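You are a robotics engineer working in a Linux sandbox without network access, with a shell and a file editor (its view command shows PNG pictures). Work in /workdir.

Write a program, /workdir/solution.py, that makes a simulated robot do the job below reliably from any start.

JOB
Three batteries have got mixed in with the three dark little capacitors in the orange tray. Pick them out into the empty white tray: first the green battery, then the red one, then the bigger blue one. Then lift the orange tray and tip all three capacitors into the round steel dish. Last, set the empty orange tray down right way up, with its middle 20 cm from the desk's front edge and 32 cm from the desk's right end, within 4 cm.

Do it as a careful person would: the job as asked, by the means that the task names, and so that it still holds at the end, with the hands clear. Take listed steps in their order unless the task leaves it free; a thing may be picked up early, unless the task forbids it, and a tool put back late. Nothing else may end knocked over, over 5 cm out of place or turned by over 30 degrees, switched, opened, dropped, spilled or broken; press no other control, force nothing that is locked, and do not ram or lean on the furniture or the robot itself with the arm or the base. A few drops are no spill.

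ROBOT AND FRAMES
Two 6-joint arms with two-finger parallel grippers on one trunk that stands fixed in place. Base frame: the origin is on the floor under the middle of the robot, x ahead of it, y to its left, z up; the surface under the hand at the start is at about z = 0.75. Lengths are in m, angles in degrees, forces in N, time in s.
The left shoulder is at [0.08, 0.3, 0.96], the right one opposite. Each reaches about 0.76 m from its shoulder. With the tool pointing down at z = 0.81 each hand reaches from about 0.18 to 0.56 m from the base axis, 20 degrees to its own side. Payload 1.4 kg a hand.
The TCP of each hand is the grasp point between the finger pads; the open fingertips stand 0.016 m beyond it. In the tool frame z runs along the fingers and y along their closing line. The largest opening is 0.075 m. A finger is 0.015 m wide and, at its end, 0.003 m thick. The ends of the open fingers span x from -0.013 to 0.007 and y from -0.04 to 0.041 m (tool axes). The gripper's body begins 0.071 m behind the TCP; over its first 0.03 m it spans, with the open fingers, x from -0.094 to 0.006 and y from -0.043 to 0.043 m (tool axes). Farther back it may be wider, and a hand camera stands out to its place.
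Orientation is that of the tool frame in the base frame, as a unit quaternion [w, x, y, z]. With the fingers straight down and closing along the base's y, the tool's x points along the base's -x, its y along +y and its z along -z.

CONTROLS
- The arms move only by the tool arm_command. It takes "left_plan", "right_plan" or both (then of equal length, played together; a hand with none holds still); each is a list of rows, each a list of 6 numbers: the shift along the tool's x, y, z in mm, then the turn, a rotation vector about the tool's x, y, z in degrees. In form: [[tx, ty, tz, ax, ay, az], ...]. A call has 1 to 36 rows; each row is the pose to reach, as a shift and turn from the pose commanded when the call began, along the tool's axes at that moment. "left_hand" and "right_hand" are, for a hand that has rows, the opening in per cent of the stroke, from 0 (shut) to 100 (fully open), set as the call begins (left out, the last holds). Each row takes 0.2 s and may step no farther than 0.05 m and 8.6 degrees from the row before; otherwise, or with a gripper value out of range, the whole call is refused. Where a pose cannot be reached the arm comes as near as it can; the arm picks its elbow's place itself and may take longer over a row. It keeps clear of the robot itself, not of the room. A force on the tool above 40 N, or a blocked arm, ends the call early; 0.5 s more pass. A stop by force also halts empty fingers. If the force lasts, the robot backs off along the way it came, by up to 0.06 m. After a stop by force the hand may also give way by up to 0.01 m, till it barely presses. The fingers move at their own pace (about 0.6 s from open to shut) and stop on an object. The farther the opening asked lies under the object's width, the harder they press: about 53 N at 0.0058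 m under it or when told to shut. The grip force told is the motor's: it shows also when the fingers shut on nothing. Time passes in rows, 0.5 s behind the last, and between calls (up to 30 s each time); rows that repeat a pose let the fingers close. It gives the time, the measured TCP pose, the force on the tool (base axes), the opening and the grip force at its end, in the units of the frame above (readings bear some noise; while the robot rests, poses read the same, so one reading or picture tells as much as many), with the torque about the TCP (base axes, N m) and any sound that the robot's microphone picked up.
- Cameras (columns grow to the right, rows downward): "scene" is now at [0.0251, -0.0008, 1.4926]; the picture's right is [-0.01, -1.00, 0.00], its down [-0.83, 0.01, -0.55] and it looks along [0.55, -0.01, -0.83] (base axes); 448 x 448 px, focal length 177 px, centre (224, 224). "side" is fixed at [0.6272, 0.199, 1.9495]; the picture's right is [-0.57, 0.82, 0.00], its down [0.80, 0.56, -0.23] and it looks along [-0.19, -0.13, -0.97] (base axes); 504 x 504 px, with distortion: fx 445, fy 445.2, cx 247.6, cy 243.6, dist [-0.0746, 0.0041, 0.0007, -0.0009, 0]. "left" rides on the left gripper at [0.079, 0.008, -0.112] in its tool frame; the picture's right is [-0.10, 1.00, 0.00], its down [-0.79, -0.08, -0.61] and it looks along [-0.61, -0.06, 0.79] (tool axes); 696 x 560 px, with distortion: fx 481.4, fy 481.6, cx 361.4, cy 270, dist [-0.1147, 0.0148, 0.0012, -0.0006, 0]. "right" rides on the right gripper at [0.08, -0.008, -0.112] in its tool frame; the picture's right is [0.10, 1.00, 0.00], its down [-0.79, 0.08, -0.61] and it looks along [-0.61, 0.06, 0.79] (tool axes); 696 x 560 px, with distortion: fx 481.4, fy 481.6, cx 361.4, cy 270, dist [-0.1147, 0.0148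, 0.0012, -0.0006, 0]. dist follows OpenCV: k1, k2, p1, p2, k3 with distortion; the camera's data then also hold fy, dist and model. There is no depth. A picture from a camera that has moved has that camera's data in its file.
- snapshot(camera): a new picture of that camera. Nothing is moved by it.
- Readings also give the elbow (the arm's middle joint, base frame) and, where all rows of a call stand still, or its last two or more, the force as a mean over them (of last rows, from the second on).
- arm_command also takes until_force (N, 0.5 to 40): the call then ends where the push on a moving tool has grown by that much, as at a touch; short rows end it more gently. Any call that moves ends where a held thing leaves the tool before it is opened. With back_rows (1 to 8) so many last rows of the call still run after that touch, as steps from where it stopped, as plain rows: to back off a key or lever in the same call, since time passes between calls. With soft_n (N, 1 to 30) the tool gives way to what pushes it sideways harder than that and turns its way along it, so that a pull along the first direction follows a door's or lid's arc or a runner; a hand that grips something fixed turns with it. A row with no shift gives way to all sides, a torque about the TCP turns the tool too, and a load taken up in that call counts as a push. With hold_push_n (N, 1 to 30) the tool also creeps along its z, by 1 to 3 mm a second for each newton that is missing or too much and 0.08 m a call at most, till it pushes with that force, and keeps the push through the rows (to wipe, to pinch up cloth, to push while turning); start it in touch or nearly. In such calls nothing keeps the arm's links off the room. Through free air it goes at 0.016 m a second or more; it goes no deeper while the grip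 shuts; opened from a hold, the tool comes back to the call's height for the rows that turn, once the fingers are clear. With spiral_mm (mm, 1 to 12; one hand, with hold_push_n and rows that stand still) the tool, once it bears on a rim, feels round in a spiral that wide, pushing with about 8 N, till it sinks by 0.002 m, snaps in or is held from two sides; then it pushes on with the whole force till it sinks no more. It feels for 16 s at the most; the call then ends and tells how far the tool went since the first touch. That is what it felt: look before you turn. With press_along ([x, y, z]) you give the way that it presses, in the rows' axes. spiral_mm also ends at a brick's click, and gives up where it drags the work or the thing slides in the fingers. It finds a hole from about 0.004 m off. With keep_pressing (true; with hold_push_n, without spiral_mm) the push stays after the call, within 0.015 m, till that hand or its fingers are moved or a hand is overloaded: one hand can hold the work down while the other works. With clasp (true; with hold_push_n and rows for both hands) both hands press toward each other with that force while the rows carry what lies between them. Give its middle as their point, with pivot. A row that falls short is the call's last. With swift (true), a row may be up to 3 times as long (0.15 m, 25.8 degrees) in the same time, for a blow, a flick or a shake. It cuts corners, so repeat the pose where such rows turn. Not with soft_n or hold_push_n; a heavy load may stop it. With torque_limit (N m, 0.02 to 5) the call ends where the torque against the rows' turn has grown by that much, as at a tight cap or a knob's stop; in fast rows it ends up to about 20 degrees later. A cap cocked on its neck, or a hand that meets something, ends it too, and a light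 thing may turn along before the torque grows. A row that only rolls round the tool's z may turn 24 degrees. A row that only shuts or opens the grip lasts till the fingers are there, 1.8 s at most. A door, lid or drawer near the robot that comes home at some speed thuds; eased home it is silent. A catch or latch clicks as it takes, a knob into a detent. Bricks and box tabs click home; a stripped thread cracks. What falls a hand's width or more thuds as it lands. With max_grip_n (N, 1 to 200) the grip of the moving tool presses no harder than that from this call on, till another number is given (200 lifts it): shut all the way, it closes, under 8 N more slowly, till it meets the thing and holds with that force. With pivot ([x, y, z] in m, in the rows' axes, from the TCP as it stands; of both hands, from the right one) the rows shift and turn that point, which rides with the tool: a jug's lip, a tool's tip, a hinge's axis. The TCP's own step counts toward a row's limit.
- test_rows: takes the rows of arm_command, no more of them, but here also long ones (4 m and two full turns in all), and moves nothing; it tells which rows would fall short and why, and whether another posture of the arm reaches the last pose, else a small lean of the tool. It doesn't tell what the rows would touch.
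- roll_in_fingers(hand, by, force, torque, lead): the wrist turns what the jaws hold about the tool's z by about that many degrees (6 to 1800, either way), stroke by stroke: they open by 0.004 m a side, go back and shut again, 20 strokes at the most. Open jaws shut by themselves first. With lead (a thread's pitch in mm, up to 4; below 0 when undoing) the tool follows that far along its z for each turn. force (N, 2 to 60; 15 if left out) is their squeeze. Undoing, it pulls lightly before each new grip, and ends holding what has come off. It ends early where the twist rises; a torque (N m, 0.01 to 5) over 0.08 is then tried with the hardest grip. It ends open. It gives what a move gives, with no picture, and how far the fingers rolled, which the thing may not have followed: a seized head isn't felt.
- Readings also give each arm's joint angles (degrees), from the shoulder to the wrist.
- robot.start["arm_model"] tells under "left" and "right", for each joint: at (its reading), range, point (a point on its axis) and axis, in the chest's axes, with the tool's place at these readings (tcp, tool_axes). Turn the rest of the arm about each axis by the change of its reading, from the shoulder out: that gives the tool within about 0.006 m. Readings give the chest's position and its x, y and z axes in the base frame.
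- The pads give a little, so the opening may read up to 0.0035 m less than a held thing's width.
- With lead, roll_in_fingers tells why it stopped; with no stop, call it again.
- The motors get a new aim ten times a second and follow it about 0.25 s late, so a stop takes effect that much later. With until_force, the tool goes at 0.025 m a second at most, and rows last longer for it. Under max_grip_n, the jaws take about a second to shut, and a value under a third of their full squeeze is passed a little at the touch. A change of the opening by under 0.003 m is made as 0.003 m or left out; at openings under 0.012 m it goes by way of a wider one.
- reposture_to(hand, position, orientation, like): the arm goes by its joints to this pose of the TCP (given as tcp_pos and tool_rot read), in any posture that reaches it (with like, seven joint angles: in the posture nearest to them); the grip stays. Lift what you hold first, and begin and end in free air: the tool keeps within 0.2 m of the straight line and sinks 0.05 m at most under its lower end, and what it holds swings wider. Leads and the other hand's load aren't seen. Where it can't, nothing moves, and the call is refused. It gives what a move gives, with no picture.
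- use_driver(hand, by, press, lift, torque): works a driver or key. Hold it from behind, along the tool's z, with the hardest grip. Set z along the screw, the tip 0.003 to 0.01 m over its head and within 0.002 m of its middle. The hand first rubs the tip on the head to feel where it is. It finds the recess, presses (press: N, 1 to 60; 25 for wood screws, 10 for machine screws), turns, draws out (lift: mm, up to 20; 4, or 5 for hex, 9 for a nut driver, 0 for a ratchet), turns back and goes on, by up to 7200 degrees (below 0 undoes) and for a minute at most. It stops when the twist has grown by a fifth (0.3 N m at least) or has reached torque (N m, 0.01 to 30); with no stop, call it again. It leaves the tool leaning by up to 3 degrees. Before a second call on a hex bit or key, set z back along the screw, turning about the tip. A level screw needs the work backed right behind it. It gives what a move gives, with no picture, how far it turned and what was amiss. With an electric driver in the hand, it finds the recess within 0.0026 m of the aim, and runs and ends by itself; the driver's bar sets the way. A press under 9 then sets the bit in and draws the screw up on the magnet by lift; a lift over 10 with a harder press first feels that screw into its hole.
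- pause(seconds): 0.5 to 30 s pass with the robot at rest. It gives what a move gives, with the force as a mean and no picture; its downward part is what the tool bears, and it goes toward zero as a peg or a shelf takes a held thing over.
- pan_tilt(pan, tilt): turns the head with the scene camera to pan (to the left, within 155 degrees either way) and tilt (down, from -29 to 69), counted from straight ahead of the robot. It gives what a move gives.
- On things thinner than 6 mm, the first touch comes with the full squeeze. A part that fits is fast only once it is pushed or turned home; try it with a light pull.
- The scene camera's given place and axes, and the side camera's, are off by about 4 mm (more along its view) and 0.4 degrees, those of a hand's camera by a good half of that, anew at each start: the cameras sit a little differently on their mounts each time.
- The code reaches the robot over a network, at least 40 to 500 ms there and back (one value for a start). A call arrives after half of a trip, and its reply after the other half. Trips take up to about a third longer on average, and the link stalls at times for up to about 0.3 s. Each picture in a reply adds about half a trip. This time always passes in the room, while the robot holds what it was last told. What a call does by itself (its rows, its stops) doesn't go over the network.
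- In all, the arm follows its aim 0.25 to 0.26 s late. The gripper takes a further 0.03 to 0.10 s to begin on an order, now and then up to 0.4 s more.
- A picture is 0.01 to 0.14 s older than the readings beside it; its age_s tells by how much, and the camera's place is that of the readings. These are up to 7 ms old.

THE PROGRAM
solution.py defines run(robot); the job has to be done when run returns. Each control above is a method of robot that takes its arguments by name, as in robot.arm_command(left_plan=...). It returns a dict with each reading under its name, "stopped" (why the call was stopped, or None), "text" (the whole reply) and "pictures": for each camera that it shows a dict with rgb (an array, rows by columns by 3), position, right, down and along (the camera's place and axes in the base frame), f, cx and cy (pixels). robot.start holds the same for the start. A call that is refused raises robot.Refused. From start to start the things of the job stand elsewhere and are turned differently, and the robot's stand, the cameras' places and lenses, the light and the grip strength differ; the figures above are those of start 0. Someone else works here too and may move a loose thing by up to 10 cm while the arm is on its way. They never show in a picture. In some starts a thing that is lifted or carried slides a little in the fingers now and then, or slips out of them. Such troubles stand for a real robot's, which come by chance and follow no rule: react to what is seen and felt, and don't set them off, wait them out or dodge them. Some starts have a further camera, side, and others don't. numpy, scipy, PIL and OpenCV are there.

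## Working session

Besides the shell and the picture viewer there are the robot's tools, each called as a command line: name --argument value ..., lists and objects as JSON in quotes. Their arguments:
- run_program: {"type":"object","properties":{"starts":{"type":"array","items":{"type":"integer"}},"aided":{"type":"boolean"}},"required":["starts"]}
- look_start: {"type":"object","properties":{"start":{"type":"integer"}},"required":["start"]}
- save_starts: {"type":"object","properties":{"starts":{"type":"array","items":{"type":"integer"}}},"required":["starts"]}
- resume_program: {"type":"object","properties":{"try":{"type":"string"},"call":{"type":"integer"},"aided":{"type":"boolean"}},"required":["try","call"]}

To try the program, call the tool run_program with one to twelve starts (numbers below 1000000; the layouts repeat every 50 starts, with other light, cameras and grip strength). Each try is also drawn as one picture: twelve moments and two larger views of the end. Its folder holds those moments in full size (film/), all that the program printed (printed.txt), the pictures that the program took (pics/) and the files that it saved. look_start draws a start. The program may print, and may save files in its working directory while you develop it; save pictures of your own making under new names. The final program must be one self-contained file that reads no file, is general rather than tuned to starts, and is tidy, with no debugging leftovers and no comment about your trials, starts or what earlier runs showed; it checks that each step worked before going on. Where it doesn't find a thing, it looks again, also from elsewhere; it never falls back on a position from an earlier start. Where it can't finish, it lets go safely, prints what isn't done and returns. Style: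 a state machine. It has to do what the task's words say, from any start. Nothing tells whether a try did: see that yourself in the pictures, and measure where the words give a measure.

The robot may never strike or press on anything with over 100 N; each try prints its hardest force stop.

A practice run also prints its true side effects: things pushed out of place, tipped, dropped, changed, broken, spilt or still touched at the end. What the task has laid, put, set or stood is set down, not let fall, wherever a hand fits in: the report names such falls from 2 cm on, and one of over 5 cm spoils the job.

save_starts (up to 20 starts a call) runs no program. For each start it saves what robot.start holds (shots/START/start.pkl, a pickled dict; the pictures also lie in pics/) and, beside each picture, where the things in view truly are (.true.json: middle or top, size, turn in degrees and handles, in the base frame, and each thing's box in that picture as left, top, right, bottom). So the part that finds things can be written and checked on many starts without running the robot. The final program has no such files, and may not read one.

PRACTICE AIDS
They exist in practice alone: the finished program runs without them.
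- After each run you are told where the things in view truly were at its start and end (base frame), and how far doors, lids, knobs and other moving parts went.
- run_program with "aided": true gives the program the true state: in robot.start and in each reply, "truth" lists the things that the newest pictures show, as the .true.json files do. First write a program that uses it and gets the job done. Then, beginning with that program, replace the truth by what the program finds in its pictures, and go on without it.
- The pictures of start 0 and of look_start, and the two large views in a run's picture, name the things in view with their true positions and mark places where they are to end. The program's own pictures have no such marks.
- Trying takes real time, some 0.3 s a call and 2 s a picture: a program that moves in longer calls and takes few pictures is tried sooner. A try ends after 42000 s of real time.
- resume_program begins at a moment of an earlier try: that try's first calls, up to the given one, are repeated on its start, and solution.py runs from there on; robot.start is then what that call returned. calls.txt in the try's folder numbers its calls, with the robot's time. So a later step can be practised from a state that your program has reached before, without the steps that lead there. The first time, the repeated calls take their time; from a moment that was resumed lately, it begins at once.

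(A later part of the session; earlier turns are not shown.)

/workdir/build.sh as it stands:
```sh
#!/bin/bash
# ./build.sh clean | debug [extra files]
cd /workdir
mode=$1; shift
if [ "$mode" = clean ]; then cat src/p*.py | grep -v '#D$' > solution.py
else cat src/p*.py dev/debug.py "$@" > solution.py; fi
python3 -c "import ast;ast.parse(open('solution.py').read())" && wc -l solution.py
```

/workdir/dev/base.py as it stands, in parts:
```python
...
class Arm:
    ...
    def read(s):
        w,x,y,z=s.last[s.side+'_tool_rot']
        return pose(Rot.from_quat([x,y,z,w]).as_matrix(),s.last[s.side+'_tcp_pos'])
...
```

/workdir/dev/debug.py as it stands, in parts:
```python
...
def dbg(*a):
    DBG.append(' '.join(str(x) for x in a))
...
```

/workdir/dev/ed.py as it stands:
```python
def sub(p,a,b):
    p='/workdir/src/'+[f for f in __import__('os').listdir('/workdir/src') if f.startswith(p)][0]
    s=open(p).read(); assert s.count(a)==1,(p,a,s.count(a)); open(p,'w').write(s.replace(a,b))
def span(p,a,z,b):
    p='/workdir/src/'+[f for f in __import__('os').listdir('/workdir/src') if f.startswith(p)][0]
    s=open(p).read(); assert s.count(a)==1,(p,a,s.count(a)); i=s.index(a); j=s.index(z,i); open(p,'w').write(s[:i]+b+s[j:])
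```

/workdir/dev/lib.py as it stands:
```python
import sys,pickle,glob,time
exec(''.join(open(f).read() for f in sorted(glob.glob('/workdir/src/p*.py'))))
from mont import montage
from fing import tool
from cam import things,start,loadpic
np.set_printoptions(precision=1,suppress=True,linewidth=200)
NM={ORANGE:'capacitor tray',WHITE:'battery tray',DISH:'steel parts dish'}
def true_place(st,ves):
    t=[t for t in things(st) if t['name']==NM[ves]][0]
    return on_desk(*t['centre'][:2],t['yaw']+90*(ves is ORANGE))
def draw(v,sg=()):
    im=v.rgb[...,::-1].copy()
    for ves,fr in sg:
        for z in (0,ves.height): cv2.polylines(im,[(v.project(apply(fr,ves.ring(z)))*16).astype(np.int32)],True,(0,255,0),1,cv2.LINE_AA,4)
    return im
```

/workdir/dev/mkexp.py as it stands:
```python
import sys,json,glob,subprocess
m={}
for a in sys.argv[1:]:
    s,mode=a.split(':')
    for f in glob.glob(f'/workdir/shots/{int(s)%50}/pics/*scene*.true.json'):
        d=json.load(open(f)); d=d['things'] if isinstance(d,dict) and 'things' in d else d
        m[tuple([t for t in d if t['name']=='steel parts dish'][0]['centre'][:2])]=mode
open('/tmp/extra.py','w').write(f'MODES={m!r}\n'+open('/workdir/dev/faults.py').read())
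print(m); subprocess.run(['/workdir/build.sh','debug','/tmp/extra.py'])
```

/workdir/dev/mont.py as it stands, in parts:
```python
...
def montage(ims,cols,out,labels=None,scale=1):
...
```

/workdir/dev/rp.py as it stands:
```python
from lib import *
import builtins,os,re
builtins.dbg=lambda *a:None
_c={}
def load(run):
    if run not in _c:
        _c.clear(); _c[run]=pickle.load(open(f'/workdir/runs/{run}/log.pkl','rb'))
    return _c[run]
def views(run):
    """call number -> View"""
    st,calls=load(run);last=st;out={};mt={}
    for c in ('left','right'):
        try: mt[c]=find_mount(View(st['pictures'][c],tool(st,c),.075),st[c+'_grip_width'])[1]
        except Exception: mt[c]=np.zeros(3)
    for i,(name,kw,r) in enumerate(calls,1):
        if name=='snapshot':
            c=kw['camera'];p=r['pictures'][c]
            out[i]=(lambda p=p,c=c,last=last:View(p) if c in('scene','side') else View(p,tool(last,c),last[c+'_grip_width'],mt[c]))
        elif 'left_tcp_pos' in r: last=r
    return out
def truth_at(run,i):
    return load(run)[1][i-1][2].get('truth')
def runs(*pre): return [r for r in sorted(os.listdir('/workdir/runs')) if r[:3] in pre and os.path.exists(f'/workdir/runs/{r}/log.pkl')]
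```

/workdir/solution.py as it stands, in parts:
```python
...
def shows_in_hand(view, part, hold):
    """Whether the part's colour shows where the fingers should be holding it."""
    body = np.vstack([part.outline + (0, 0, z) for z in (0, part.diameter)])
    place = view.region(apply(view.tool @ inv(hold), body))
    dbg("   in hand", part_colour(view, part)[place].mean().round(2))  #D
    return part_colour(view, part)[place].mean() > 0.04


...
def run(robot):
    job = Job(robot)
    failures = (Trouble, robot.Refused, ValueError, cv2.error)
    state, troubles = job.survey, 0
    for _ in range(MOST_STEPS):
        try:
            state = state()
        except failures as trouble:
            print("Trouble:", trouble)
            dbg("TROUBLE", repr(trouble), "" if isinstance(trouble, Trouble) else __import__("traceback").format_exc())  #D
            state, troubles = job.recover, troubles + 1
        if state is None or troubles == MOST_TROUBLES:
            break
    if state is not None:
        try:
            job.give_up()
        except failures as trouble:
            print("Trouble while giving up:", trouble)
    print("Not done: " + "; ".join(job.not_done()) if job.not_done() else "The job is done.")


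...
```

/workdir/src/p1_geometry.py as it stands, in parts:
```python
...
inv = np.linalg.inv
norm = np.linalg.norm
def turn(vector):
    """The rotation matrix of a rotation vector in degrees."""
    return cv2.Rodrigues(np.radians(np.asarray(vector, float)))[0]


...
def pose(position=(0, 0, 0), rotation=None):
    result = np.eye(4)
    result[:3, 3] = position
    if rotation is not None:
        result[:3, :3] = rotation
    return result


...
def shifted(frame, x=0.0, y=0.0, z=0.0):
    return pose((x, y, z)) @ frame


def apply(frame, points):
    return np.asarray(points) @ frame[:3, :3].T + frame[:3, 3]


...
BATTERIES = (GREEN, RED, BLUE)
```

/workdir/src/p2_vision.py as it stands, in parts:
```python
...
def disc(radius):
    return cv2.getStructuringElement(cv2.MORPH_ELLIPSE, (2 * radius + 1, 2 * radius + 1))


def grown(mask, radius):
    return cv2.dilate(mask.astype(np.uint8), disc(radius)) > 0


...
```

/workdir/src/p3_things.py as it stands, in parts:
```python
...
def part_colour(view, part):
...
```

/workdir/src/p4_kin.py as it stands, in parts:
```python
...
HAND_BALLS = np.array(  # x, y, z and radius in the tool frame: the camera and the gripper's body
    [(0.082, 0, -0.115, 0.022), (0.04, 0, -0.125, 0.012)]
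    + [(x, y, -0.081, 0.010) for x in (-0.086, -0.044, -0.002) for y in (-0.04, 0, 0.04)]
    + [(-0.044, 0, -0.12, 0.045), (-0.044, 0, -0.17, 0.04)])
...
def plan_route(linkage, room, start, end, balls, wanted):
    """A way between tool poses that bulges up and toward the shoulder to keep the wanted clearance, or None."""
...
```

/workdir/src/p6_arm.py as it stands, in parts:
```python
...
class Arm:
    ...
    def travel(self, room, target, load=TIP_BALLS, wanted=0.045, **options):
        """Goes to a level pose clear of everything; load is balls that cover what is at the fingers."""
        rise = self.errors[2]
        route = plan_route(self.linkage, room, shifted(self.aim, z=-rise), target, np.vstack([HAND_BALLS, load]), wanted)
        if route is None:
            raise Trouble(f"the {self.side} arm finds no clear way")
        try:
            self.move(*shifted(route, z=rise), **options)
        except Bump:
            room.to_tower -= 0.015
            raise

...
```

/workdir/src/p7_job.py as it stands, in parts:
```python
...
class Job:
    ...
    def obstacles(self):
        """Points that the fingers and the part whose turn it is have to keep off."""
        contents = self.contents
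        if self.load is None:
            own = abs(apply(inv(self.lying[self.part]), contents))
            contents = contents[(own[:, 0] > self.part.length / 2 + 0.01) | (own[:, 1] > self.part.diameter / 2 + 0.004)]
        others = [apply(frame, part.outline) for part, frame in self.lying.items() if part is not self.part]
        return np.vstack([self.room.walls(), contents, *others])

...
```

```bash
cd /workdir; cat > /tmp/a.py <<'E'
from rp import *
np.set_printoptions(precision=0,suppress=True,linewidth=200)
for run in ('021_start64','020_start43'):
    st,calls=load(run)
    print(run)
    for i in range(72,96):
        n,kw,r=calls[i-1]
        t=r.get('truth')
        if t: print(i,n,kw.get('camera'),[(np.array(x['centre'])*1e3,round(max(x['size'])*1e3)) for x in t if x['name'] in('capacitor',)],[ (x['name'][:9],np.array(x['centre'])*1e3,x['yaw'],x['tilt']) for x in t if x['name'] in('capacitor tray','steel parts dish')])
E
dev/py /tmp/a.py; sed -n 80,95p runs/021_start64/calls.txt | cut -c1-250; python3 - <<'E'
import pickle
for run in ('021_start64','020_start43'):
    st,calls=pickle.load(open(f'/workdir/runs/{run}/log.pkl','rb'))
    for i in range(86,93):
        print(run,i+1,[l for l in calls[i][2]['text'].split('\n') if 'sound' in l.lower() or 'heard' in l.lower()])
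E
```

```text
021_start64
72 snapshot left [(array([555., 199., 759.]), 38), (array([555., 114., 760.]), 43)] [('capacitor', array([520., 150., 760.]), -90.0, 0), ('steel par', array([438., -43., 771.]), 96.0, 0)]
73 arm_command None [(array([555., 199., 759.]), 38), (array([555., 114., 760.]), 43)] [('capacitor', array([520., 150., 760.]), -90.0, 0), ('steel par', array([438., -43., 771.]), 96.0, 0)]
74 snapshot left [(array([555., 199., 759.]), 38), (array([558., 159., 758.]), 30), (array([555., 114., 760.]), 43)] [('capacitor', array([520., 150., 760.]), -90.0, 0), ('steel par', array([438., -43., 771.]), 96.0, 0)]
75 arm_command None [(array([555., 199., 759.]), 38), (array([558., 159., 758.]), 30), (array([555., 114., 760.]), 43)] [('capacitor', array([520., 150., 760.]), -90.0, 0), ('steel par', array([438., -43., 771.]), 96.0, 0)]
76 snapshot left [(array([555., 199., 759.]), 38), (array([558., 159., 758.]), 30), (array([555., 114., 760.]), 43)] [('capacitor', array([520., 150., 760.]), -90.0, 0), ('steel par', array([438., -43., 771.]), 96.0, 0)]
77 arm_command None [(array([555., 199., 759.]), 38), (array([558., 159., 758.]), 30), (array([555., 114., 760.]), 43)] [('capacitor', array([520., 150., 760.]), -90.0, 0), ('steel par', array([438., -43., 771.]), 96.0, 0)]
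78 snapshot left [(array([555., 199., 759.]), 38), (array([558., 159., 758.]), 30), (array([555., 114., 760.]), 43)] [('capacitor', array([520., 150., 760.]), -90.0, 0), ('steel par', array([438., -43., 771.]), 96.0, 0)]
79 arm_command None [(array([555., 199., 759.]), 38), (array([558., 159., 758.]), 30), (array([555., 114., 760.]), 43)] [('capacitor', array([520., 150., 760.]), -90.0, 0), ('steel par', array([438., -43., 771.]), 96.0, 0)]
80 arm_command None [(array([557., 197., 759.]), 38), (array([560., 157., 758.]), 30), (array([557., 112., 760.]), 43)] [('capacitor', array([522., 148., 760.]), -90.0, 0), ('steel par', array([438., -43., 771.]), 96.0, 0)]
81 arm_command None [(array([552., 198., 759.]), 38), (array([556., 159., 758.]), 30), (array([554., 113., 760.]), 43)] [('capacitor', array([519., 148., 760.]), -89.0, 0), ('steel par', array([438., -43., 771.]), 96.0, 0)]
82 arm_command None [(array([552., 198., 759.]), 38), (array([556., 159., 758.]), 30), (array([554., 114., 760.]), 43)] [('capacitor', array([519., 148., 760.]), -89.0, 0), ('steel par', array([438., -43., 771.]), 96.0, 0)]
83 arm_command None [(array([554., 197., 759.]), 38), (array([557., 157., 758.]), 30), (array([555., 112., 760.]), 43)] [('capacitor', array([519., 147., 761.]), -90.0, 1), ('steel par', array([438., -43., 771.]), 96.0, 0)]
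84 arm_command None [(array([545., 198., 795.]), 38), (array([548., 158., 794.]), 30), (array([546., 113., 796.]), 43)] [('capacitor', array([510., 149., 798.]), -90.0, 4), ('steel par', array([438., -43., 771.]), 96.0, 0)]
85 snapshot left [(array([545., 198., 795.]), 38), (array([548., 158., 794.]), 30), (array([546., 113., 796.]), 43)] [('capacitor', array([510., 149., 798.]), -90.0, 4), ('steel par', array([438., -43., 771.]), 96.0, 0)]
86 snapshot scene [(array([545., 198., 795.]), 38), (array([548., 158., 794.]), 30), (array([546., 113., 796.]), 43)] [('capacitor', array([510., 149., 798.]), -90.0, 4), ('steel par', array([438., -43., 771.]), 96.0, 0)]
87 arm_command None [(array([475., -48., 871.]), 38), (array([459., -54., 846.]), 30), (array([453., -50., 828.]), 43)] [('capacitor', array([446., -79., 893.]), -176.0, 74), ('steel par', array([438., -43., 771.]), 96.0, 0)]
88 arm_command None [(array([475., -48., 871.]), 38), (array([459., -54., 846.]), 30), (array([453., -50., 828.]), 43)] [('capacitor', array([446., -79., 893.]), -176.0, 74), ('steel par', array([438., -43., 771.]), 96.0, 0)]
89 snapshot scene [(array([475., -48., 871.]), 38), (array([459., -54., 846.]), 30), (array([453., -50., 828.]), 43)] [('capacitor', array([446., -79., 893.]), -176.0, 74), ('steel par', array([438., -43., 771.]), 96.0, 0)]
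90 arm_command None [(array([406., -42., 769.]), 38), (array([383., 145., 755.]), 30), (array([455., -29., 770.]), 43)] [('capacitor', array([423., -37., 876.]), -109.0, 116), ('steel par', array([438., -43., 771.]), 96.0, 0)]
91 arm_command None [(array([406., -42., 769.]), 38), (array([387., 151., 754.]), 30), (array([455., -27., 770.]), 43)] [('capacitor', array([425., -36., 877.]), -109.0, 117), ('steel par', array([438., -43., 771.]), 96.0, 0)]
92 snapshot scene [(array([406., -42., 769.]), 38), (array([387., 151., 754.]), 30), (array([455., -27., 770.]), 43)] [('capacitor', array([425., -36., 877.]), -109.0, 117), ('steel par', array([438., -43., 771.]), 96.0, 0)]
93 arm_command None [(array([406., -42., 769.]), 38), (array([387., 151., 754.]), 30), (array([455., -27., 770.]), 43)] [('capacitor', array([447., -80., 908.]), -175.0, 76), ('steel par', array([438., -43., 771.]), 96.0, 0)]
94 arm_command None [(array([406., -42., 769.]), 38), (array([387., 151., 754.]), 30), (array([455., -27., 770.]), 43)] [('capacitor', array([491., 136., 791.]), -105.0, 4), ('steel par', array([438., -43., 771.]), 96.0, 0)]
95 snapshot left [(array([406., -42., 769.]), 38), (array([387., 151., 754.]), 30), (array([455., -27., 770.]), 43)] [('capacitor', array([491., 136., 791.]), -105.0, 4), ('steel par', array([438., -43., 771.]), 96.0, 0)]
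020_start43
72 arm_command None [(array([504., 199., 759.]), 38), (array([507., 159., 758.]), 30), (array([504., 114., 760.]), 43)] [('capacitor', array([469., 150., 760.]), -90.0, 0), ('steel par', array([468., -52., 771.]), -177.0, 0)]
73 snapshot left [(array([504., 199., 759.]), 38), (array([507., 159., 758.]), 30), (array([504., 114., 760.]), 43)] [('capacitor', array([469., 150., 760.]), -90.0, 0), ('steel par', array([468., -52., 771.]), -177.0, 0)]
74 arm_command None [(array([504., 199., 759.]), 38), (array([507., 159., 758.]), 30), (array([504., 114., 760.]), 43)] [('capacitor', array([469., 150., 760.]), -90.0, 0), ('steel par', array([468., -52., 771.]), -177.0, 0)]
75 snapshot left [(array([504., 199., 759.]), 38), (array([507., 159., 758.]), 30), (array([504., 114., 760.]), 43)] [('capacitor', array([469., 150., 760.]), -90.0, 0), ('steel par', array([468., -52., 771.]), -177.0, 0)]
76 arm_command None [(array([504., 199., 759.]), 38), (array([507., 159., 758.]), 30), (array([504., 114., 760.]), 43)] [('capacitor', array([469., 150., 760.]), -90.0, 0), ('steel par', array([468., -52., 771.]), -177.0, 0)]
77 snapshot left [(array([504., 199., 759.]), 38), (array([507., 159., 758.]), 30), (array([504., 114., 760.]), 43)] [('capacitor', array([469., 150., 760.]), -90.0, 0), ('steel par', array([468., -52., 771.]), -177.0, 0)]
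78 arm_command None [(array([504., 199., 759.]), 38), (array([507., 159., 758.]), 30), (array([504., 114., 760.]), 43)] [('capacitor', array([469., 150., 760.]), -90.0, 0), ('steel par', array([468., -52., 771.]), -177.0, 0)]
79 arm_command None [(array([506., 197., 759.]), 38), (array([509., 157., 758.]), 30), (array([507., 112., 760.]), 43)] [('capacitor', array([471., 148., 760.]), -90.0, 0), ('steel par', array([468., -52., 771.]), -177.0, 0)]
80 arm_command None [(array([506., 197., 759.]), 38), (array([509., 157., 758.]), 30), (array([506., 112., 760.]), 43)] [('capacitor', array([471., 148., 760.]), -90.0, 0), ('steel par', array([468., -52., 771.]), -177.0, 0)]
81 arm_command None [(array([506., 197., 759.]), 38), (array([509., 157., 758.]), 30), (array([506., 112., 760.]), 43)] [('capacitor', array([471., 148., 760.]), -90.0, 0), ('steel par', array([468., -52., 771.]), -177.0, 0)]
82 arm_command None [(array([506., 197., 759.]), 38), (array([509., 157., 758.]), 30), (array([506., 112., 760.]), 43)] [('capacitor', array([471., 148., 760.]), -90.0, 0), ('steel par', array([468., -52., 771.]), -177.0, 0)]
83 arm_command None [(array([501., 197., 759.]), 38), (array([503., 157., 758.]), 30), (array([500., 112., 760.]), 43)] [('capacitor', array([465., 147., 760.]), -90.0, 0), ('steel par', array([468., -52., 771.]), -177.0, 0)]
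84 arm_command None [(array([496., 199., 801.]), 38), (array([499., 159., 800.]), 30), (array([495., 114., 802.]), 43)] [('capacitor', array([461., 149., 803.]), -90.0, 2), ('steel par', array([468., -52., 771.]), -177.0, 0)]
85 snapshot left [(array([496., 199., 801.]), 38), (array([499., 159., 800.]), 30), (array([495., 114., 802.]), 43)] [('capacitor', array([461., 149., 803.]), -90.0, 3), ('steel par', array([468., -52., 771.]), -177.0, 0)]
86 snapshot scene [(array([496., 199., 801.]), 38), (array([499., 159., 800.]), 30), (array([496., 114., 802.]), 43)] [('capacitor', array([461., 149., 803.]), -90.0, 3), ('steel par', array([468., -52., 771.]), -177.0, 0)]
87 arm_command None [(array([515., -47., 891.]), 38), (array([502., -48., 859.]), 30), (array([494., -46., 842.]), 43)] [('capacitor', array([481., -75., 906.]), -179.0, 77), ('steel par', array([468., -52., 771.]), -177.0, 0)]
88 arm_command None [(array([518., -49., 882.]), 38), (array([506., -51., 850.]), 30), (array([498., -49., 833.]), 43)] [('capacitor', array([484., -77., 897.]), -178.0, 78), ('steel par', array([468., -52., 771.]), -177.0, 0)]
89 snapshot scene [(array([518., -49., 882.]), 38), (array([506., -51., 850.]), 30), (array([498., -49., 833.]), 43)] [('capacitor', array([484., -77., 897.]), -178.0, 78), ('steel par', array([468., -52., 771.]), -177.0, 0)]
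90 arm_command None [(array([468., -24., 769.]), 38), (array([525., 152., 765.]), 30), (array([483., -29., 770.]), 43)] [('capacitor', array([458., -35., 878.]), -107.0, 120), ('steel par', array([468., -52., 771.]), -177.0, 0)]
91 arm_command None [(array([468., -24., 769.]), 38), (array([525., 152., 765.]), 30), (array([483., -29., 770.]), 43)] [('capacitor', array([455., -34., 875.]), -108.0, 119), ('steel par', array([468., -52., 771.]), -177.0, 0)]
92 snapshot scene [(array([468., -24., 769.]), 38), (array([525., 152., 765.]), 30), (array([483., -29., 770.]), 43)] [('capacitor', array([455., -34., 875.]), -108.0, 119), ('steel par', array([468., -52., 771.]), -177.0, 0)]
93 arm_command None [(array([468., -24., 769.]), 38), (array([525., 152., 765.]), 30), (array([483., -29., 770.]), 43)] [('capacitor', array([481., -80., 913.]), -177.0, 79), ('steel par', array([468., -52., 771.]), -177.0, 0)]
94 arm_command None [(array([468., -24., 769.]), 38), (array([525., 152., 765.]), 30), (array([483., -29., 770.]), 43)] [('capacitor', array([388., 149., 795.]), -94.0, 2), ('steel par', array([468., -52., 771.]), -177.0, 0)]
95 snapshot left [(array([468., -24., 769.]), 38), (array([525., 152., 765.]), 30), (array([483., -29., 770.]), 43)] [('capacitor', array([388., 149., 795.]), -94.0, 2), ('steel par', array([468., -52., 771.]), -177.0, 0)]
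80 138.3 s arm_command
81 139.6 s arm_command
82 140.9 s arm_command
83 142.8 s arm_command
84 144.7 s arm_command
85 145.1 s snapshot
86 145.7 s snapshot
87 154.5 s arm_command
88 155.6 s arm_command
89 155.9 s snapshot
90 161.9 s arm_command
91 164.6 s arm_command
92 164.9 s snapshot
93 167.8 s arm_command
94 178.5 s arm_command
95 178.9 s snapshot
021_start64 87 []
021_start64 88 []
021_start64 89 []
021_start64 90 []
021_start64 91 []
021_start64 92 []
021_start64 93 []
020_start43 87 []
020_start43 88 []
020_start43 89 []
020_start43 90 []
020_start43 91 []
020_start43 92 []
020_start43 93 []
```

```bash
cd /workdir; cat > /tmp/a.py <<'E'
from rp import *
np.set_printoptions(precision=0,suppress=True,linewidth=200)
for run in runs('014','015','016','020','021'):
    st,calls=load(run)
    txt=open(f'../runs/{run}/dbg.txt').read()
    m=re.search(r'POUR\n(?:.*\n)*?.*#(\d+) snap scene\n.*dish wood.*\n  #(\d+) [lr] n',txt)
    if not m or not st.get('truth'): continue
    i=int(m.group(2))
    def caps(i): 
        t=calls[i-1][2]['truth']
        return {round(max(x['size'])*1e3):np.array(x['centre'])*1e3 for x in t if x['name']=='capacitor'},[x for x in t if x['name']=='capacitor tray'],[np.array(x['centre'])*1e3 for x in t if x['name']=='steel parts dish']
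    a,tr,d=caps(i-1); b,_,_=caps(i+1)
    if not d: continue
    print(run,[(k,round(v[2]-750)) for k,v in sorted(a.items(),key=lambda kv:kv[1][2])],tr and tr[0]['tilt'],'->',[(k,round(norm((v-d[0])[:2]))) for k,v in b.items()])
E
dev/py /tmp/a.py
```

```text
014_start24 [(43, 81), (30, 99), (38, 126)] 79 -> [(38, 31), (30, 21), (43, 19)]
014_start25 [(30, 78), (43, 88), (38, 125)] 81 -> [(38, 25), (30, 19), (43, 13)]
014_start26 [(43, 89), (30, 106), (38, 137)] 79 -> [(38, 43), (30, 29), (43, 26)]
014_start28 [(30, 84), (43, 87), (38, 125)] 82 -> [(38, 39), (30, 15), (43, 15)]
014_start29 [(30, 77), (43, 81), (38, 114)] 77 -> [(38, 42), (30, 31), (43, 11)]
014_start30 [(30, 4), (43, 70), (38, 108)] 86 -> [(38, 42), (30, 104), (43, 31)]
014_start32 [(30, 74), (43, 84), (38, 120)] 78 -> [(38, 72), (30, 42), (43, 42)]
016_start33 [(43, 90), (30, 108), (38, 126)] 79 -> [(38, 38), (30, 44), (43, 18)]
016_start34 [(30, 81), (43, 92), (38, 129)] 83 -> [(38, 36), (30, 17), (43, 52)]
016_start35 [(43, 6), (30, 63), (38, 70)] 78 -> [(38, 19), (30, 44), (43, 136)]
016_start36 [(30, 79), (43, 82), (38, 115)] 78 -> [(38, 227), (30, 185), (43, 190)]
016_start37 [(43, 89), (30, 107), (38, 124)] 76 -> [(38, 24), (30, 41), (43, 17)]
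016_start38 [(43, 91), (30, 109), (38, 134)] 80 -> [(38, 15), (30, 32), (43, 29)]
016_start39 [(43, 83), (30, 101), (38, 119)] 77 -> [(38, 34), (30, 34), (43, 6)]
016_start40 [(30, 73), (43, 77), (38, 114)] 78 -> [(38, 55), (30, 33), (43, 32)]
016_start41 [(30, 81), (43, 84), (38, 121)] 78 -> [(38, 56), (30, 38), (43, 34)]
016_start42 [(43, 83), (30, 94), (38, 121)] 78 -> [(38, 21), (30, 32), (43, 18)]
016_start43 [(43, 82), (30, 100), (38, 119)] 78 -> [(38, 1), (30, 39), (43, 28)]
016_start44 [(43, 86), (30, 105), (38, 119)] 79 -> [(38, 25), (30, 56), (43, 22)]
020_start33 [(43, 90), (30, 108), (38, 127)] 79 -> [(38, 6), (30, 34), (43, 13)]
020_start35 [(30, 76), (43, 80), (38, 117)] 77 -> [(38, 42), (30, 59), (43, 54)]
020_start36 [(43, 83), (30, 101), (38, 127)] 78 -> [(38, 38), (30, 38), (43, 21)]
020_start38 [(43, 92), (30, 110), (38, 129)] 80 -> [(38, 63), (30, 43), (43, 40)]
020_start41 [(43, 85), (30, 103), (38, 122)] 78 -> [(38, 39), (30, 29), (43, 30)]
020_start43 [(43, 83), (30, 100), (38, 132)] 78 -> [(38, 28), (30, 212), (43, 27)]
020_start45 [(38, 75), (43, 81), (30, 84)] 78 -> [(38, 36), (30, 31), (43, 39)]
020_start47 [(43, 69), (38, 75), (30, 76)] 78 -> [(38, 12), (30, 11), (43, 43)]
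020_start48 [(43, 73), (30, 92), (38, 111)] 85 -> [(38, 28), (30, 34), (43, 44)]
020_start49 [(30, 69), (43, 78), (38, 113)] 76 -> [(38, 44), (30, 57), (43, 31)]
021_start45 [(30, 78), (43, 82), (38, 118)] 76 -> [(38, 13), (30, 27), (43, 24)]
021_start60 [(43, 82), (30, 101), (38, 115)] 79 -> [(38, 8), (30, 31), (43, 41)]
021_start61 [(30, 75), (43, 84), (38, 92)] 74 -> [(38, 29), (30, 47), (43, 30)]
021_start62 [(30, 18), (43, 20), (38, 70)] 86 -> [(38, 48), (30, 16), (43, 36)]
021_start63 [(30, 77), (43, 81), (38, 117)] 75 -> [(38, 27), (30, 46), (43, 37)]
021_start64 [(43, 78), (30, 96), (38, 121)] 74 -> [(38, 32), (30, 201), (43, 23)]
021_start65 [(43, 86), (30, 106), (38, 124)] 81 -> [(38, 38), (30, 22), (43, 18)]
021_start66 [(30, 78), (43, 82), (38, 119)] 78 -> [(38, 52), (30, 30), (43, 40)]
021_start67 [(43, 89), (30, 108), (38, 135)] 82 -> [(38, 14), (30, 16), (43, 27)]
021_start68 [(30, 86), (43, 90), (38, 128)] 83 -> [(38, 39), (30, 48), (43, 50)]
021_start88 [(43, 89), (30, 107), (38, 125)] 81 -> [(38, 20), (30, 16), (43, 25)]
021_start95 [(30, 79), (43, 83), (38, 119)] 76 -> [(38, 31), (30, 47), (43, 52)]
```

```bash
cd /workdir; grep -B1 "in hand" runs/021_start88/dbg.txt runs/021_start45/dbg.txt | cut -c1-100; cat dev/faults.py; cat dev/mont.py | head -30
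```

```text
runs/021_start88/dbg.txt-  #17 snap left
runs/021_start88/dbg.txt:   in hand 0.2
--
runs/021_start88/dbg.txt-  #40 snap left
runs/021_start88/dbg.txt:   in hand 0.08
--
runs/021_start88/dbg.txt-  #63 snap left
runs/021_start88/dbg.txt:   in hand 0.19
--
runs/021_start45/dbg.txt-  #18 snap left
runs/021_start45/dbg.txt:   in hand 0.23
--
runs/021_start45/dbg.txt-  #41 snap left
runs/021_start45/dbg.txt:   in hand 0.14
--
runs/021_start45/dbg.txt-  #64 snap left
runs/021_start45/dbg.txt:   in hand 0.2
# fault injection for practice only
def experiment(robot):
    dish=[t for t in robot.start['truth'] if t['name']=='steel parts dish'][0]['centre']
    mode=min(MODES.items(),key=lambda kv:norm(np.array(kv[0])-dish[:2]))[1]
    print('FAULT',mode); dbg('FAULT',mode)
    kind,*args=mode.split(','); done=[]
    global plan_pour
    if kind=='left':      # first pour stops early
        real=Job.pour; rp=plan_pour
        def pour(self):
            global plan_pour
            if not done:
                done.append(1); n=int(args[0])
                plan_pour=lambda *a:(lambda w,t:(w,[t[0],t[0]]+t[:n]))(*rp(*a))
            try: return real(self)
            finally: plan_pour=rp
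        Job.pour=pour
    if kind=='spill':     # first pour is beside the dish
        real=Job.pour; rp=plan_pour
        def pour(self):
            global plan_pour
            if not done:
                done.append(1); dx,dy=float(args[0]),float(args[1])
                plan_pour=lambda *a:(lambda w,t:(w,[shifted(x,dx,dy) for x in t]))(*rp(*a))
            try: return real(self)
            finally: plan_pour=rp
        Job.pour=pour
    if kind=='drop':      # a battery falls part way to the white tray
        real=Job.place_part
        def place(self):
            if not done and self.part.name[0]==args[0]:
                done.append(1); arm=self.arm; f=float(args[1])
                d=(self.room.places[WHITE]-arm.aim)[:2,3]*f
                arm.move(shifted(arm.aim,*d)); arm.set_fingers(0.03); arm.set_fingers(0)
            return real(self)
        Job.place_part=place
    if kind=='tray':      # the full tray falls on its way
        real=Job.pour
        def pour(self):
            if not done:
                done.append(1); arm=self.arm
                arm.move(shifted(arm.aim,*map(float,args))); arm.set_fingers(0.03); arm.set_fingers(0)
            return real(self)
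        Job.pour=pour
    if kind=='giveup':    # a state always fails
        def fail(self): raise Trouble('injected')
        setattr(Job,args[0],fail)
    _run(robot)
def _wall(robot,which,along):
    job=Job(robot); job.survey(); arm=job.arm; part={'g':GREEN,'b':BLUE}[which]; sgn=1 if which=='g' else -1
    job.part=part; job.locate_part()
    T=job.room.places[ORANGE]; T=T@pose(rotation=turn((0,0,180*(abs(yaw_of(T))>90))))
    f=job.lying[part]; g=shifted(grip_pose(f[:3,3],0,20),y=-sgn*0.017)
    arm.travel(job.room,shifted(g,z=.03),opening=0.0); arm.touch_down(g,0.002); arm.come_free()
    d=0.077-part.diameter-0.004-sgn*(g[1,3]-T[1,3])+0.001
    arm.move(shifted(arm.aim,y=sgn*d),step=0.002); arm.move(shifted(arm.aim,y=-sgn*.005)); arm.rise(.05)
    dbg('PUSHED')
    for k in range(4):
        try:
            job.survey(); job.locate_part(); job.pick_part(); print('picked at try',k+1); return
        except Trouble as t:
            print(t); dbg('TROUBLE',t); job.recover()
_exp=experiment
def experiment(robot):
    dish=[t for t in robot.start['truth'] if t['name']=='steel parts dish'][0]['centre']
    mode=min(MODES.items(),key=lambda kv:norm(np.array(kv[0])-dish[:2]))[1].split(',')
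    return _wall(robot,mode[1],0) if mode[0]=='wall' else _exp(robot)
import sys,cv2,numpy as np
def montage(ims,cols,out,labels=None,scale=1):
    h=max(i.shape[0] for i in ims); w=max(i.shape[1] for i in ims)
    rows=(len(ims)+cols-1)//cols
    M=np.zeros((rows*h,cols*w,3),np.uint8)
    for k,i in enumerate(ims):
        i=i.copy()
        if labels: cv2.putText(i,str(labels[k]),(5,18),0,0.6,(0,255,255),2)
        M[k//cols*h:k//cols*h+i.shape[0],k%cols*w:k%cols*w+i.shape[1]]=i
    if scale!=1: M=cv2.resize(M,None,fx=scale,fy=scale,interpolation=cv2.INTER_AREA if scale<1 else cv2.INTER_CUBIC)
    cv2.imwrite(out,M)
if __name__=='__main__':
    out,cols,scale=sys.argv[1],int(sys.argv[2]),float(sys.argv[3])
    fs=sys.argv[4:]
    montage([cv2.imread(f) for f in fs],cols,out,[f.replace('/pics','').replace('.png','')[-26:] for f in fs],scale)
```

```bash
cd /workdir; cat > /tmp/a.py <<'E'
from rp import *
from mont import montage
ims=[];lab=[]
for run,ids in (('021_start88',(17,40,63)),('021_start45',(18,41,64))):
    V=views(run)
    for i,part in zip(ids,BATTERIES):
        v=V[i](); im=v.rgb[...,::-1].copy()
        m=part_colour(v,part)
        e=m&~(cv2.erode(m.astype(np.uint8),disc(1))>0); im[e]=(0,255,255)
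        e=v.free&grown(~v.free,1); im[e]=(255,0,255)
        ims.append(im[160:,140:600]); lab.append(f'{run} {i}')
montage(ims,3,'/workdir/dev/m1.png',lab)
E
dev/py /tmp/a.py
```

```text
(no output)
```

View /workdir/dev/m1.png

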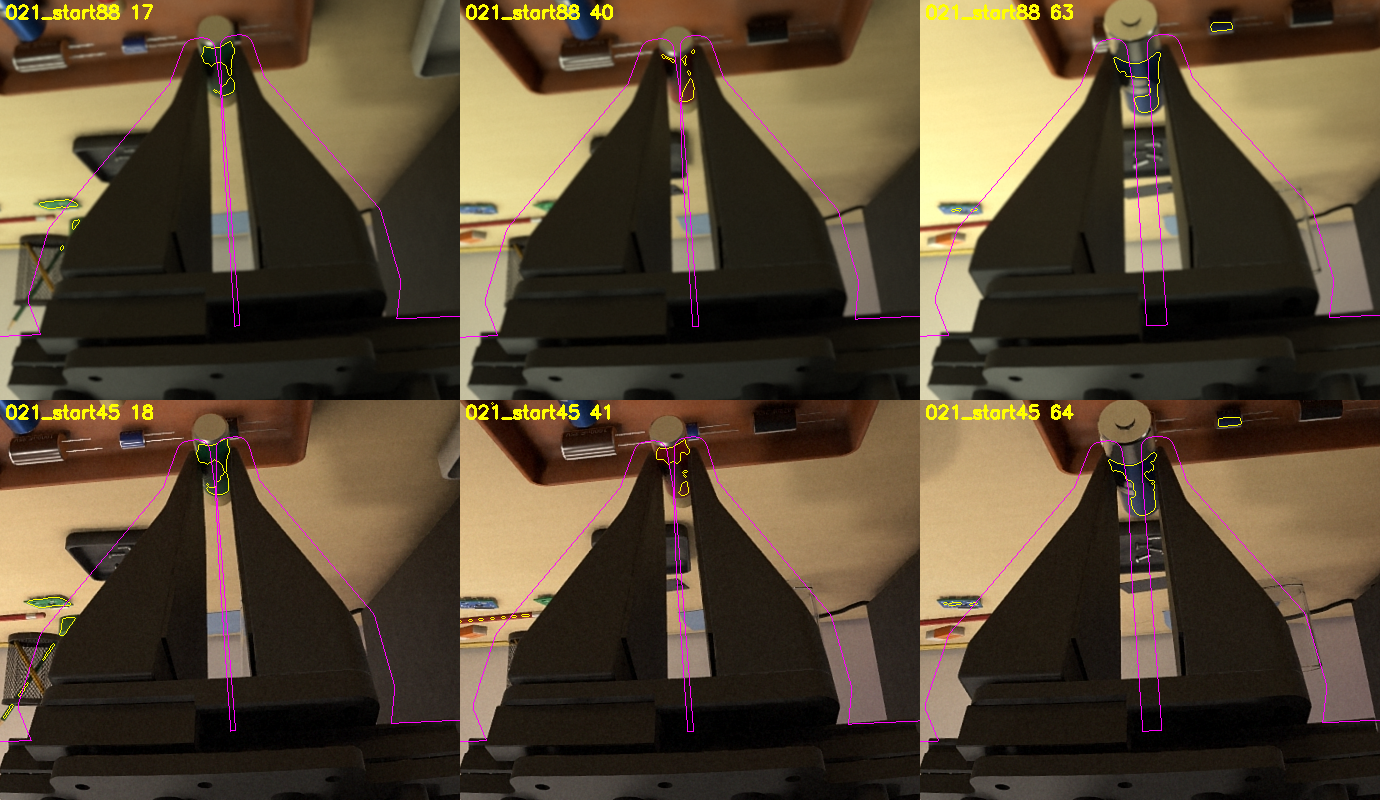

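```bash
cd /workdir; cat > /tmp/e.py <<'E'
from ed import *
sub('p3','[place].mean() > 0.04','[place].mean() > 0.015')
sub('p7','(Trouble, robot.Refused, ValueError, cv2.error)','(Trouble, robot.Refused, ValueError, LookupError, cv2.error)')
E
dev/py /tmp/e.py; ./build.sh clean; awk 'length>120{print FILENAME": "FNR": "length": "$0}' solution.py; python3 -m pyflakes solution.py 2>&1 | head; python3 - <<'E'
import ast,re
src=open('/workdir/solution.py').read()
t=ast.parse(src)
names=set()
for n in ast.walk(t):
    if isinstance(n,(ast.FunctionDef,ast.ClassDef)): names.add(n.name)
    if isinstance(n,ast.Name) and isinstance(n.ctx,ast.Store): names.add(n.id)
    if isinstance(n,ast.Attribute) and isinstance(n.ctx,ast.Store): names.add(n.attr)
    if isinstance(n,ast.alias): names.add(n.asname or n.name)
    if isinstance(n,ast.arg): names.add(n.arg)
for k in sorted(names):
    if len(re.findall(r'\b'+k+r'\b',src))<2: print('unused',k)
E
```

```text
1556 solution.py
solution.py: 975: 122:     spots = (spots[:, None] @ np.array([pose(rotation=turn((0, 0, yaw))) for yaw in range(0, 360, 15)])).reshape(-1, 4, 4)
solution.py: 1137: 121:         route = plan_route(self.linkage, room, shifted(self.aim, z=-rise), target, np.vstack([HAND_BALLS, load]), wanted)
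solution.py: 1269: 121:             contents = contents[(own[:, 0] > self.part.length / 2 + 0.01) | (own[:, 1] > self.part.diameter / 2 + 0.004)]
python3.13: No module named pyflakes
unused run
```

```bash
cd /workdir; cat > /tmp/e.py <<'E'
from ed import *
sub('p5','''    spots = (spots[:, None] @ np.array([pose(rotation=turn((0, 0, yaw))) for yaw in range(0, 360, 15)])).reshape(-1, 4, 4)
''','''    turns = np.array([pose(rotation=turn((0, 0, yaw))) for yaw in range(0, 360, 15)])
    spots = (spots[:, None] @ turns).reshape(-1, 4, 4)
''')
sub('p6','''        rise = self.errors[2]
        route = plan_route(self.linkage, room, shifted(self.aim, z=-rise), target, np.vstack([HAND_BALLS, load]), wanted)
''','''        rise, balls = self.errors[2], np.vstack([HAND_BALLS, load])
        route = plan_route(self.linkage, room, shifted(self.aim, z=-rise), target, balls, wanted)
''')
sub('p7','''            own = abs(apply(inv(self.lying[self.part]), contents))
            contents = contents[(own[:, 0] > self.part.length / 2 + 0.01) | (own[:, 1] > self.part.diameter / 2 + 0.004)]
''','''            along, across, _ = abs(apply(inv(self.lying[self.part]), contents)).T
            contents = contents[(along > self.part.length / 2 + 0.01) | (across > self.part.diameter / 2 + 0.004)]
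''')
E
dev/py /tmp/e.py; sed -i 's/job.locate_part()/job.locate_battery()/g' dev/faults.py; dev/py mkexp.py 10:tray,0,-0.03,0 11:giveup,place_part 12:giveup,pour 13:tray,-0.02,-0.1,0.02
```

```text
1696 solution.py
{(0.459, -0.035): 'tray,0,-0.03,0', (0.444, -0.041): 'giveup,place_part', (0.418, 0.018): 'giveup,pour', (0.522, 0.0): 'tray,-0.02,-0.1,0.02'}
```

run_program --starts '[10,11,12,13]' --aided true

```text
start 10: the program ran to its end; ended at 340 s after 175 calls; force stops 0; side effects: none; picture: runs/022_start10/film.png
truly, at the start (base frame, m): small battery middle [0.505, 0.19, 0.759], turned 0.0 degrees; battery tray middle [0.512, 0.426, 0.758], turned -148.0 degrees; small battery middle [0.505, 0.15, 0.759], turned 0.0 degrees; aa battery middle [0.505, 0.11, 0.761], turned 0.0 degrees; capacitor tray middle [0.52, 0.15, 0.76], turned -90.0 degrees; steel parts dish middle [0.459, -0.035, 0.771], turned 10.0 degrees; capacitor middle [0.555, 0.199, 0.759], turned -90.0 degrees; capacitor middle [0.555, 0.114, 0.76], turned -90.0 degrees; bare desk strip top [0.48, 0.02, 0.75], turned -90.0 degrees; power resistor middle [0.686, -0.358, 0.758], turned -84.0 degrees; glass fuse middle [0.692, -0.252, 0.757], turned -98.0 degrees; power resistor middle [0.73, -0.36, 0.758], turned -89.0 degrees; blown fuse middle [0.732, -0.254, 0.757], turned -88.0 degrees; parts tray middle [0.735, -0.32, 0.758], turned -92.0 degrees; precision screwdriver middle [0.723, -0.471, 0.756], turned -6.0 degrees; case screw middle [0.702, 0.108, 0.756], turned 50.0 degrees
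truly, at the end (base frame, m): small battery middle [0.505, 0.463, 0.759], turned 1.0 degrees; battery tray middle [0.512, 0.426, 0.758], turned -148.0 degrees; small battery middle [0.508, 0.424, 0.759], turned 1.0 degrees; aa battery middle [0.514, 0.389, 0.761], turned -179.0 degrees; capacitor tray middle [0.553, -0.225, 0.76], turned -90.0 degrees; steel parts dish middle [0.459, -0.035, 0.771], turned 10.0 degrees; capacitor middle [0.467, 0.01, 0.769], turned -156.0 degrees; capacitor middle [0.423, 0.004, 0.768], turned 51.0 degrees; capacitor middle [0.424, -0.027, 0.77], turned 10.0 degrees; bare desk strip top [0.48, 0.02, 0.75], turned -90.0 degrees
truly, parts that move: computer power button slides from 0 (shut) to 2 (open) mm: -0 at the start, -0 to -0 on the way, -0 at the end
FAULT tray,0,-0.03,0
off goal [2.6 6.6]
The job is done.

start 11: the program ran to its end; ended at 37 s after 25 calls; force stops 0; side effects: none; picture: runs/022_start11/film.png
truly, at the start (base frame, m): small battery middle [0.505, 0.19, 0.759], turned 0.0 degrees; battery tray middle [0.503, 0.352, 0.758], turned 112.0 degrees; small battery middle [0.505, 0.15, 0.759], turned 0.0 degrees; aa battery middle [0.505, 0.11, 0.761], turned 0.0 degrees; capacitor tray middle [0.52, 0.15, 0.76], turned -90.0 degrees; steel parts dish middle [0.444, -0.041, 0.771], turned -87.0 degrees; capacitor middle [0.555, 0.199, 0.759], turned -90.0 degrees; capacitor middle [0.555, 0.114, 0.76], turned -90.0 degrees; bare desk strip top [0.48, 0.02, 0.75], turned -90.0 degrees; power resistor middle [0.686, -0.358, 0.758], turned -84.0 degrees; glass fuse middle [0.692, -0.252, 0.757], turned -98.0 degrees; power resistor middle [0.73, -0.36, 0.758], turned -89.0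 degrees; blown fuse middle [0.732, -0.254, 0.757], turned -88.0 degrees; parts tray middle [0.735, -0.32, 0.758], turned -92.0 degrees; precision screwdriver middle [0.723, -0.471, 0.756], turned -6.0 degrees; case screw middle [0.702, 0.108, 0.756], turned 50.0 degrees
truly, at the end (base frame, m): small battery middle [0.511, 0.191, 0.759], turned 0.0 degrees; battery tray middle [0.503, 0.352, 0.758], turned 112.0 degrees; small battery middle [0.504, 0.15, 0.759], turned 0.0 degrees; aa battery middle [0.505, 0.109, 0.761], turned 0.0 degrees; capacitor tray middle [0.519, 0.15, 0.76], turned -90.0 degrees; steel parts dish middle [0.444, -0.041, 0.771], turned -87.0 degrees; capacitor middle [0.554, 0.2, 0.759], turned -90.0 degrees; capacitor middle [0.557, 0.16, 0.758], turned -90.0 degrees; capacitor middle [0.554, 0.115, 0.76], turned -90.0 degrees; bare desk strip top [0.48, 0.02, 0.75], turned -90.0 degrees
FAULT giveup,place_part
Trouble: injected
Trouble: injected
Trouble: injected
Trouble: injected
Trouble: injected
Trouble: injected
Trouble: injected
Trouble: injected
Trouble: injected
Trouble: injected
Trouble: injected
Trouble: injected
Not done: putting the green battery in the white tray; putting the red battery in the white tray; putting the blue battery in the white tray; tipping the capacitors into the dish; setting the orange tray down at its place

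start 12: the program ran to its end; ended at 615 s after 379 calls; force stops 0; side effects: none; picture: runs/022_start12/film.png
truly, at the start (base frame, m): small battery middle [0.455, 0.24, 0.759], turned 0.0 degrees; battery tray middle [0.452, 0.475, 0.758], turned 83.0 degrees; small battery middle [0.455, 0.2, 0.759], turned 0.0 degrees; aa battery middle [0.455, 0.16, 0.761], turned 0.0 degrees; capacitor tray middle [0.47, 0.2, 0.76], turned -90.0 degrees; steel parts dish middle [0.418, 0.018, 0.771], turned -171.0 degrees; capacitor middle [0.505, 0.249, 0.759], turned -90.0 degrees; capacitor middle [0.505, 0.164, 0.76], turned -90.0 degrees; bare desk strip top [0.43, 0.07, 0.75], turned -90.0 degrees; power resistor middle [0.636, -0.308, 0.758], turned -84.0 degrees; glass fuse middle [0.642, -0.202, 0.757], turned -98.0 degrees; precision screwdriver middle [0.673, -0.421, 0.756], turned -6.0 degrees; power resistor middle [0.68, -0.31, 0.758], turned -89.0 degrees; parts tray middle [0.685, -0.27, 0.758], turned -92.0 degrees; blown fuse middle [0.682, -0.204, 0.757], turned -88.0 degrees; screw tray middle [0.675, 0.15, 0.756], turned -94.0 degrees
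truly, at the end (base frame, m): small battery middle [0.447, 0.504, 0.759], turned 1.0 degrees; battery tray middle [0.452, 0.475, 0.758], turned 83.0 degrees; small battery middle [0.443, 0.476, 0.759], turned 1.0 degrees; aa battery middle [0.441, 0.441, 0.761], turned 1.0 degrees; capacitor tray middle [0.459, 0.229, 0.76], turned -90.0 degrees; steel parts dish middle [0.418, 0.018, 0.771], turned -171.0 degrees; capacitor middle [0.5, 0.278, 0.759], turned -93.0 degrees; capacitor middle [0.491, 0.239, 0.758], turned -94.0 degrees; capacitor middle [0.5, 0.196, 0.76], turned -94.0 degrees; bare desk strip top [0.43, 0.07, 0.75], turned -90.0 degrees; plastic jug middle [0.534, 0.737, 0.818], turned -10.0 degrees; computer power button middle [0.605, 0.597, 1.121], slid to -0.0 (shut 0.0, open 0.002)
truly, parts that move: computer power button slides from 0 (shut) to 2 (open) mm: -0 at the start, -0 to -0 on the way, -0 at the end
FAULT giveup,pour
Trouble: injected
Trouble: injected
Trouble: injected
Trouble: injected
Trouble: injected
Trouble: injected
Trouble: injected
Trouble: injected
Trouble: injected
Trouble: injected
Trouble: injected
Trouble: injected
Not done: tipping the capacitors into the dish; setting the orange tray down at its place

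start 13: the program ran to its end; ended at 460 s after 299 calls; force stops 0; side effects: none; picture: runs/022_start13/film.png
truly, at the start (base frame, m): small battery middle [0.505, 0.24, 0.759], turned 0.0 degrees; battery tray middle [0.525, 0.427, 0.758], turned -174.0 degrees; small battery middle [0.505, 0.2, 0.759], turned 0.0 degrees; aa battery middle [0.505, 0.16, 0.761], turned 0.0 degrees; capacitor tray middle [0.52, 0.2, 0.76], turned -90.0 degrees; steel parts dish middle [0.522, 0.0, 0.771], turned -88.0 degrees; capacitor middle [0.555, 0.249, 0.759], turned -90.0 degrees; capacitor middle [0.558, 0.209, 0.758], turned -90.0 degrees; capacitor middle [0.555, 0.164, 0.76], turned -90.0 degrees; bare desk strip top [0.48, 0.07, 0.75], turned -90.0 degrees; power resistor middle [0.686, -0.308, 0.758], turned -84.0 degrees; glass fuse middle [0.692, -0.202, 0.757], turned -98.0 degrees; precision screwdriver middle [0.723, -0.421, 0.756], turned -6.0 degrees; power resistor middle [0.73, -0.31, 0.758], turned -89.0 degrees; parts tray middle [0.735, -0.27, 0.758], turned -92.0 degrees; blown fuse middle [0.732, -0.204, 0.757], turned -88.0 degrees
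truly, at the end (base frame, m): small battery middle [0.525, 0.46, 0.759], turned 1.0 degrees; battery tray middle [0.527, 0.427, 0.758], turned -174.0 degrees; small battery middle [0.529, 0.422, 0.759], turned 1.0 degrees; aa battery middle [0.517, 0.382, 0.761], turned 1.0 degrees; capacitor tray middle [0.506, 0.128, 0.785], turned -93.0 degrees; steel parts dish middle [0.522, 0.0, 0.771], turned -88.0 degrees; capacitor middle [0.544, 0.186, 0.769], turned -87.0 degrees; capacitor middle [0.554, 0.183, 0.763], turned -91.0 degrees; capacitor middle [0.526, 0.18, 0.767], turned 87.0 degrees; bare desk strip top [0.48, 0.07, 0.75], turned -90.0 degrees
FAULT tray,-0.02,-0.1,0.02
Trouble: the orange tray is not found
Trouble: the orange tray is not found
Trouble: the orange tray is not found
Trouble: the orange tray is not found
Trouble: the orange tray is not found
Trouble: the orange tray is not found
Trouble: the orange tray is not found
Trouble: the orange tray is not found
Trouble: the orange tray is not found
Trouble: the fingers do not get over the wall of the orange tray
Trouble: the fingers do not get over the wall of the orange tray
Trouble: the fingers do not get over the wall of the orange tray
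Not done: tipping the capacitors into the dish; setting the orange tray down at its place
```

```bash
cd /workdir; for r in runs/0*; do if [ -f $r/printed.txt ] && ! grep -q FAULT $r/printed.txt; then grep -H -i "trouble" $r/printed.txt | sed 's/printed.txt:Trouble//' | cut -c6-170 | uniq -c | head -3; fi; done | tail -50; ls runs | wc -l
```

```text
      1 006_start0/printed.txt:    raise Trouble(f"the {self.side} arm was stopped: {self.reply['stopped'] or 'it fell short'}")
      1 006_start0/printed.txt:<run_path>.Trouble: the right arm was stopped: it fell short
      1 012_start14/: the left arm was stopped: stopped in row 5 (left hand): the held thing left the tool; the commanded pose is now the measured one
      1 012_start17/: the left arm was stopped: stopped in row 5 (left hand): the held thing left the tool; the commanded pose is now the measured one
      1 012_start22/: the right arm was stopped: it fell short
      2 016_start33/: the spilt capacitor is no longer there
      1 016_start33/: the left arm cannot get there
      3 016_start33/: the spilt capacitor is no longer there
      1 016_start35/: the left arm was stopped: stopped in row 9 (left hand): the held thing left the tool; the commanded pose is now the measured one
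      3 016_start35/: the right arm cannot get there
      1 016_start35/: the left arm cannot get there
      1 016_start36/: the left arm was stopped: stopped in row 15 (left hand): the held thing left the tool; the commanded pose is now the measured one
     10 016_start36/: the orange tray has been moved
      1 016_start36/: the orange tray is not found
      2 016_start38/: the spilt capacitor is no longer there
     10 016_start38/: the left arm cannot get there
     12 016_start41/: the left arm fell short
      1 016_start41/ while giving up: the left arm fell short
      1 016_start42/: the left arm was stopped: stopped in row 4 (left hand): the held thing left the tool; the commanded pose is now the measured one
      1 016_start42/: the left arm was stopped: stopped in row 5 (left hand): the held thing left the tool; the commanded pose is now the measured one
      1 016_start43/: the spilt capacitor is no longer there
      1 016_start43/: the left arm cannot get there
      2 016_start43/: the right arm cannot get there
      1 020_start36/: the orange tray has been moved
      1 020_start38/: no hand can take the orange tray
      3 020_start43/: the fingers missed the spilt capacitor
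      2 020_start45/: the left arm was held back
      1 020_start45/: the left arm was stopped: stopped in row 9 (left hand): the arm was blocked (forearm on something outside); the commanded pose is now the measured one
      2 020_start45/: the left arm was held back
      1 020_start47/: the orange tray has been moved
      1 021_start68/: the right arm was stopped in row 5 (right hand): the held thing left the tool; the commanded pose is now the measured one
98
```

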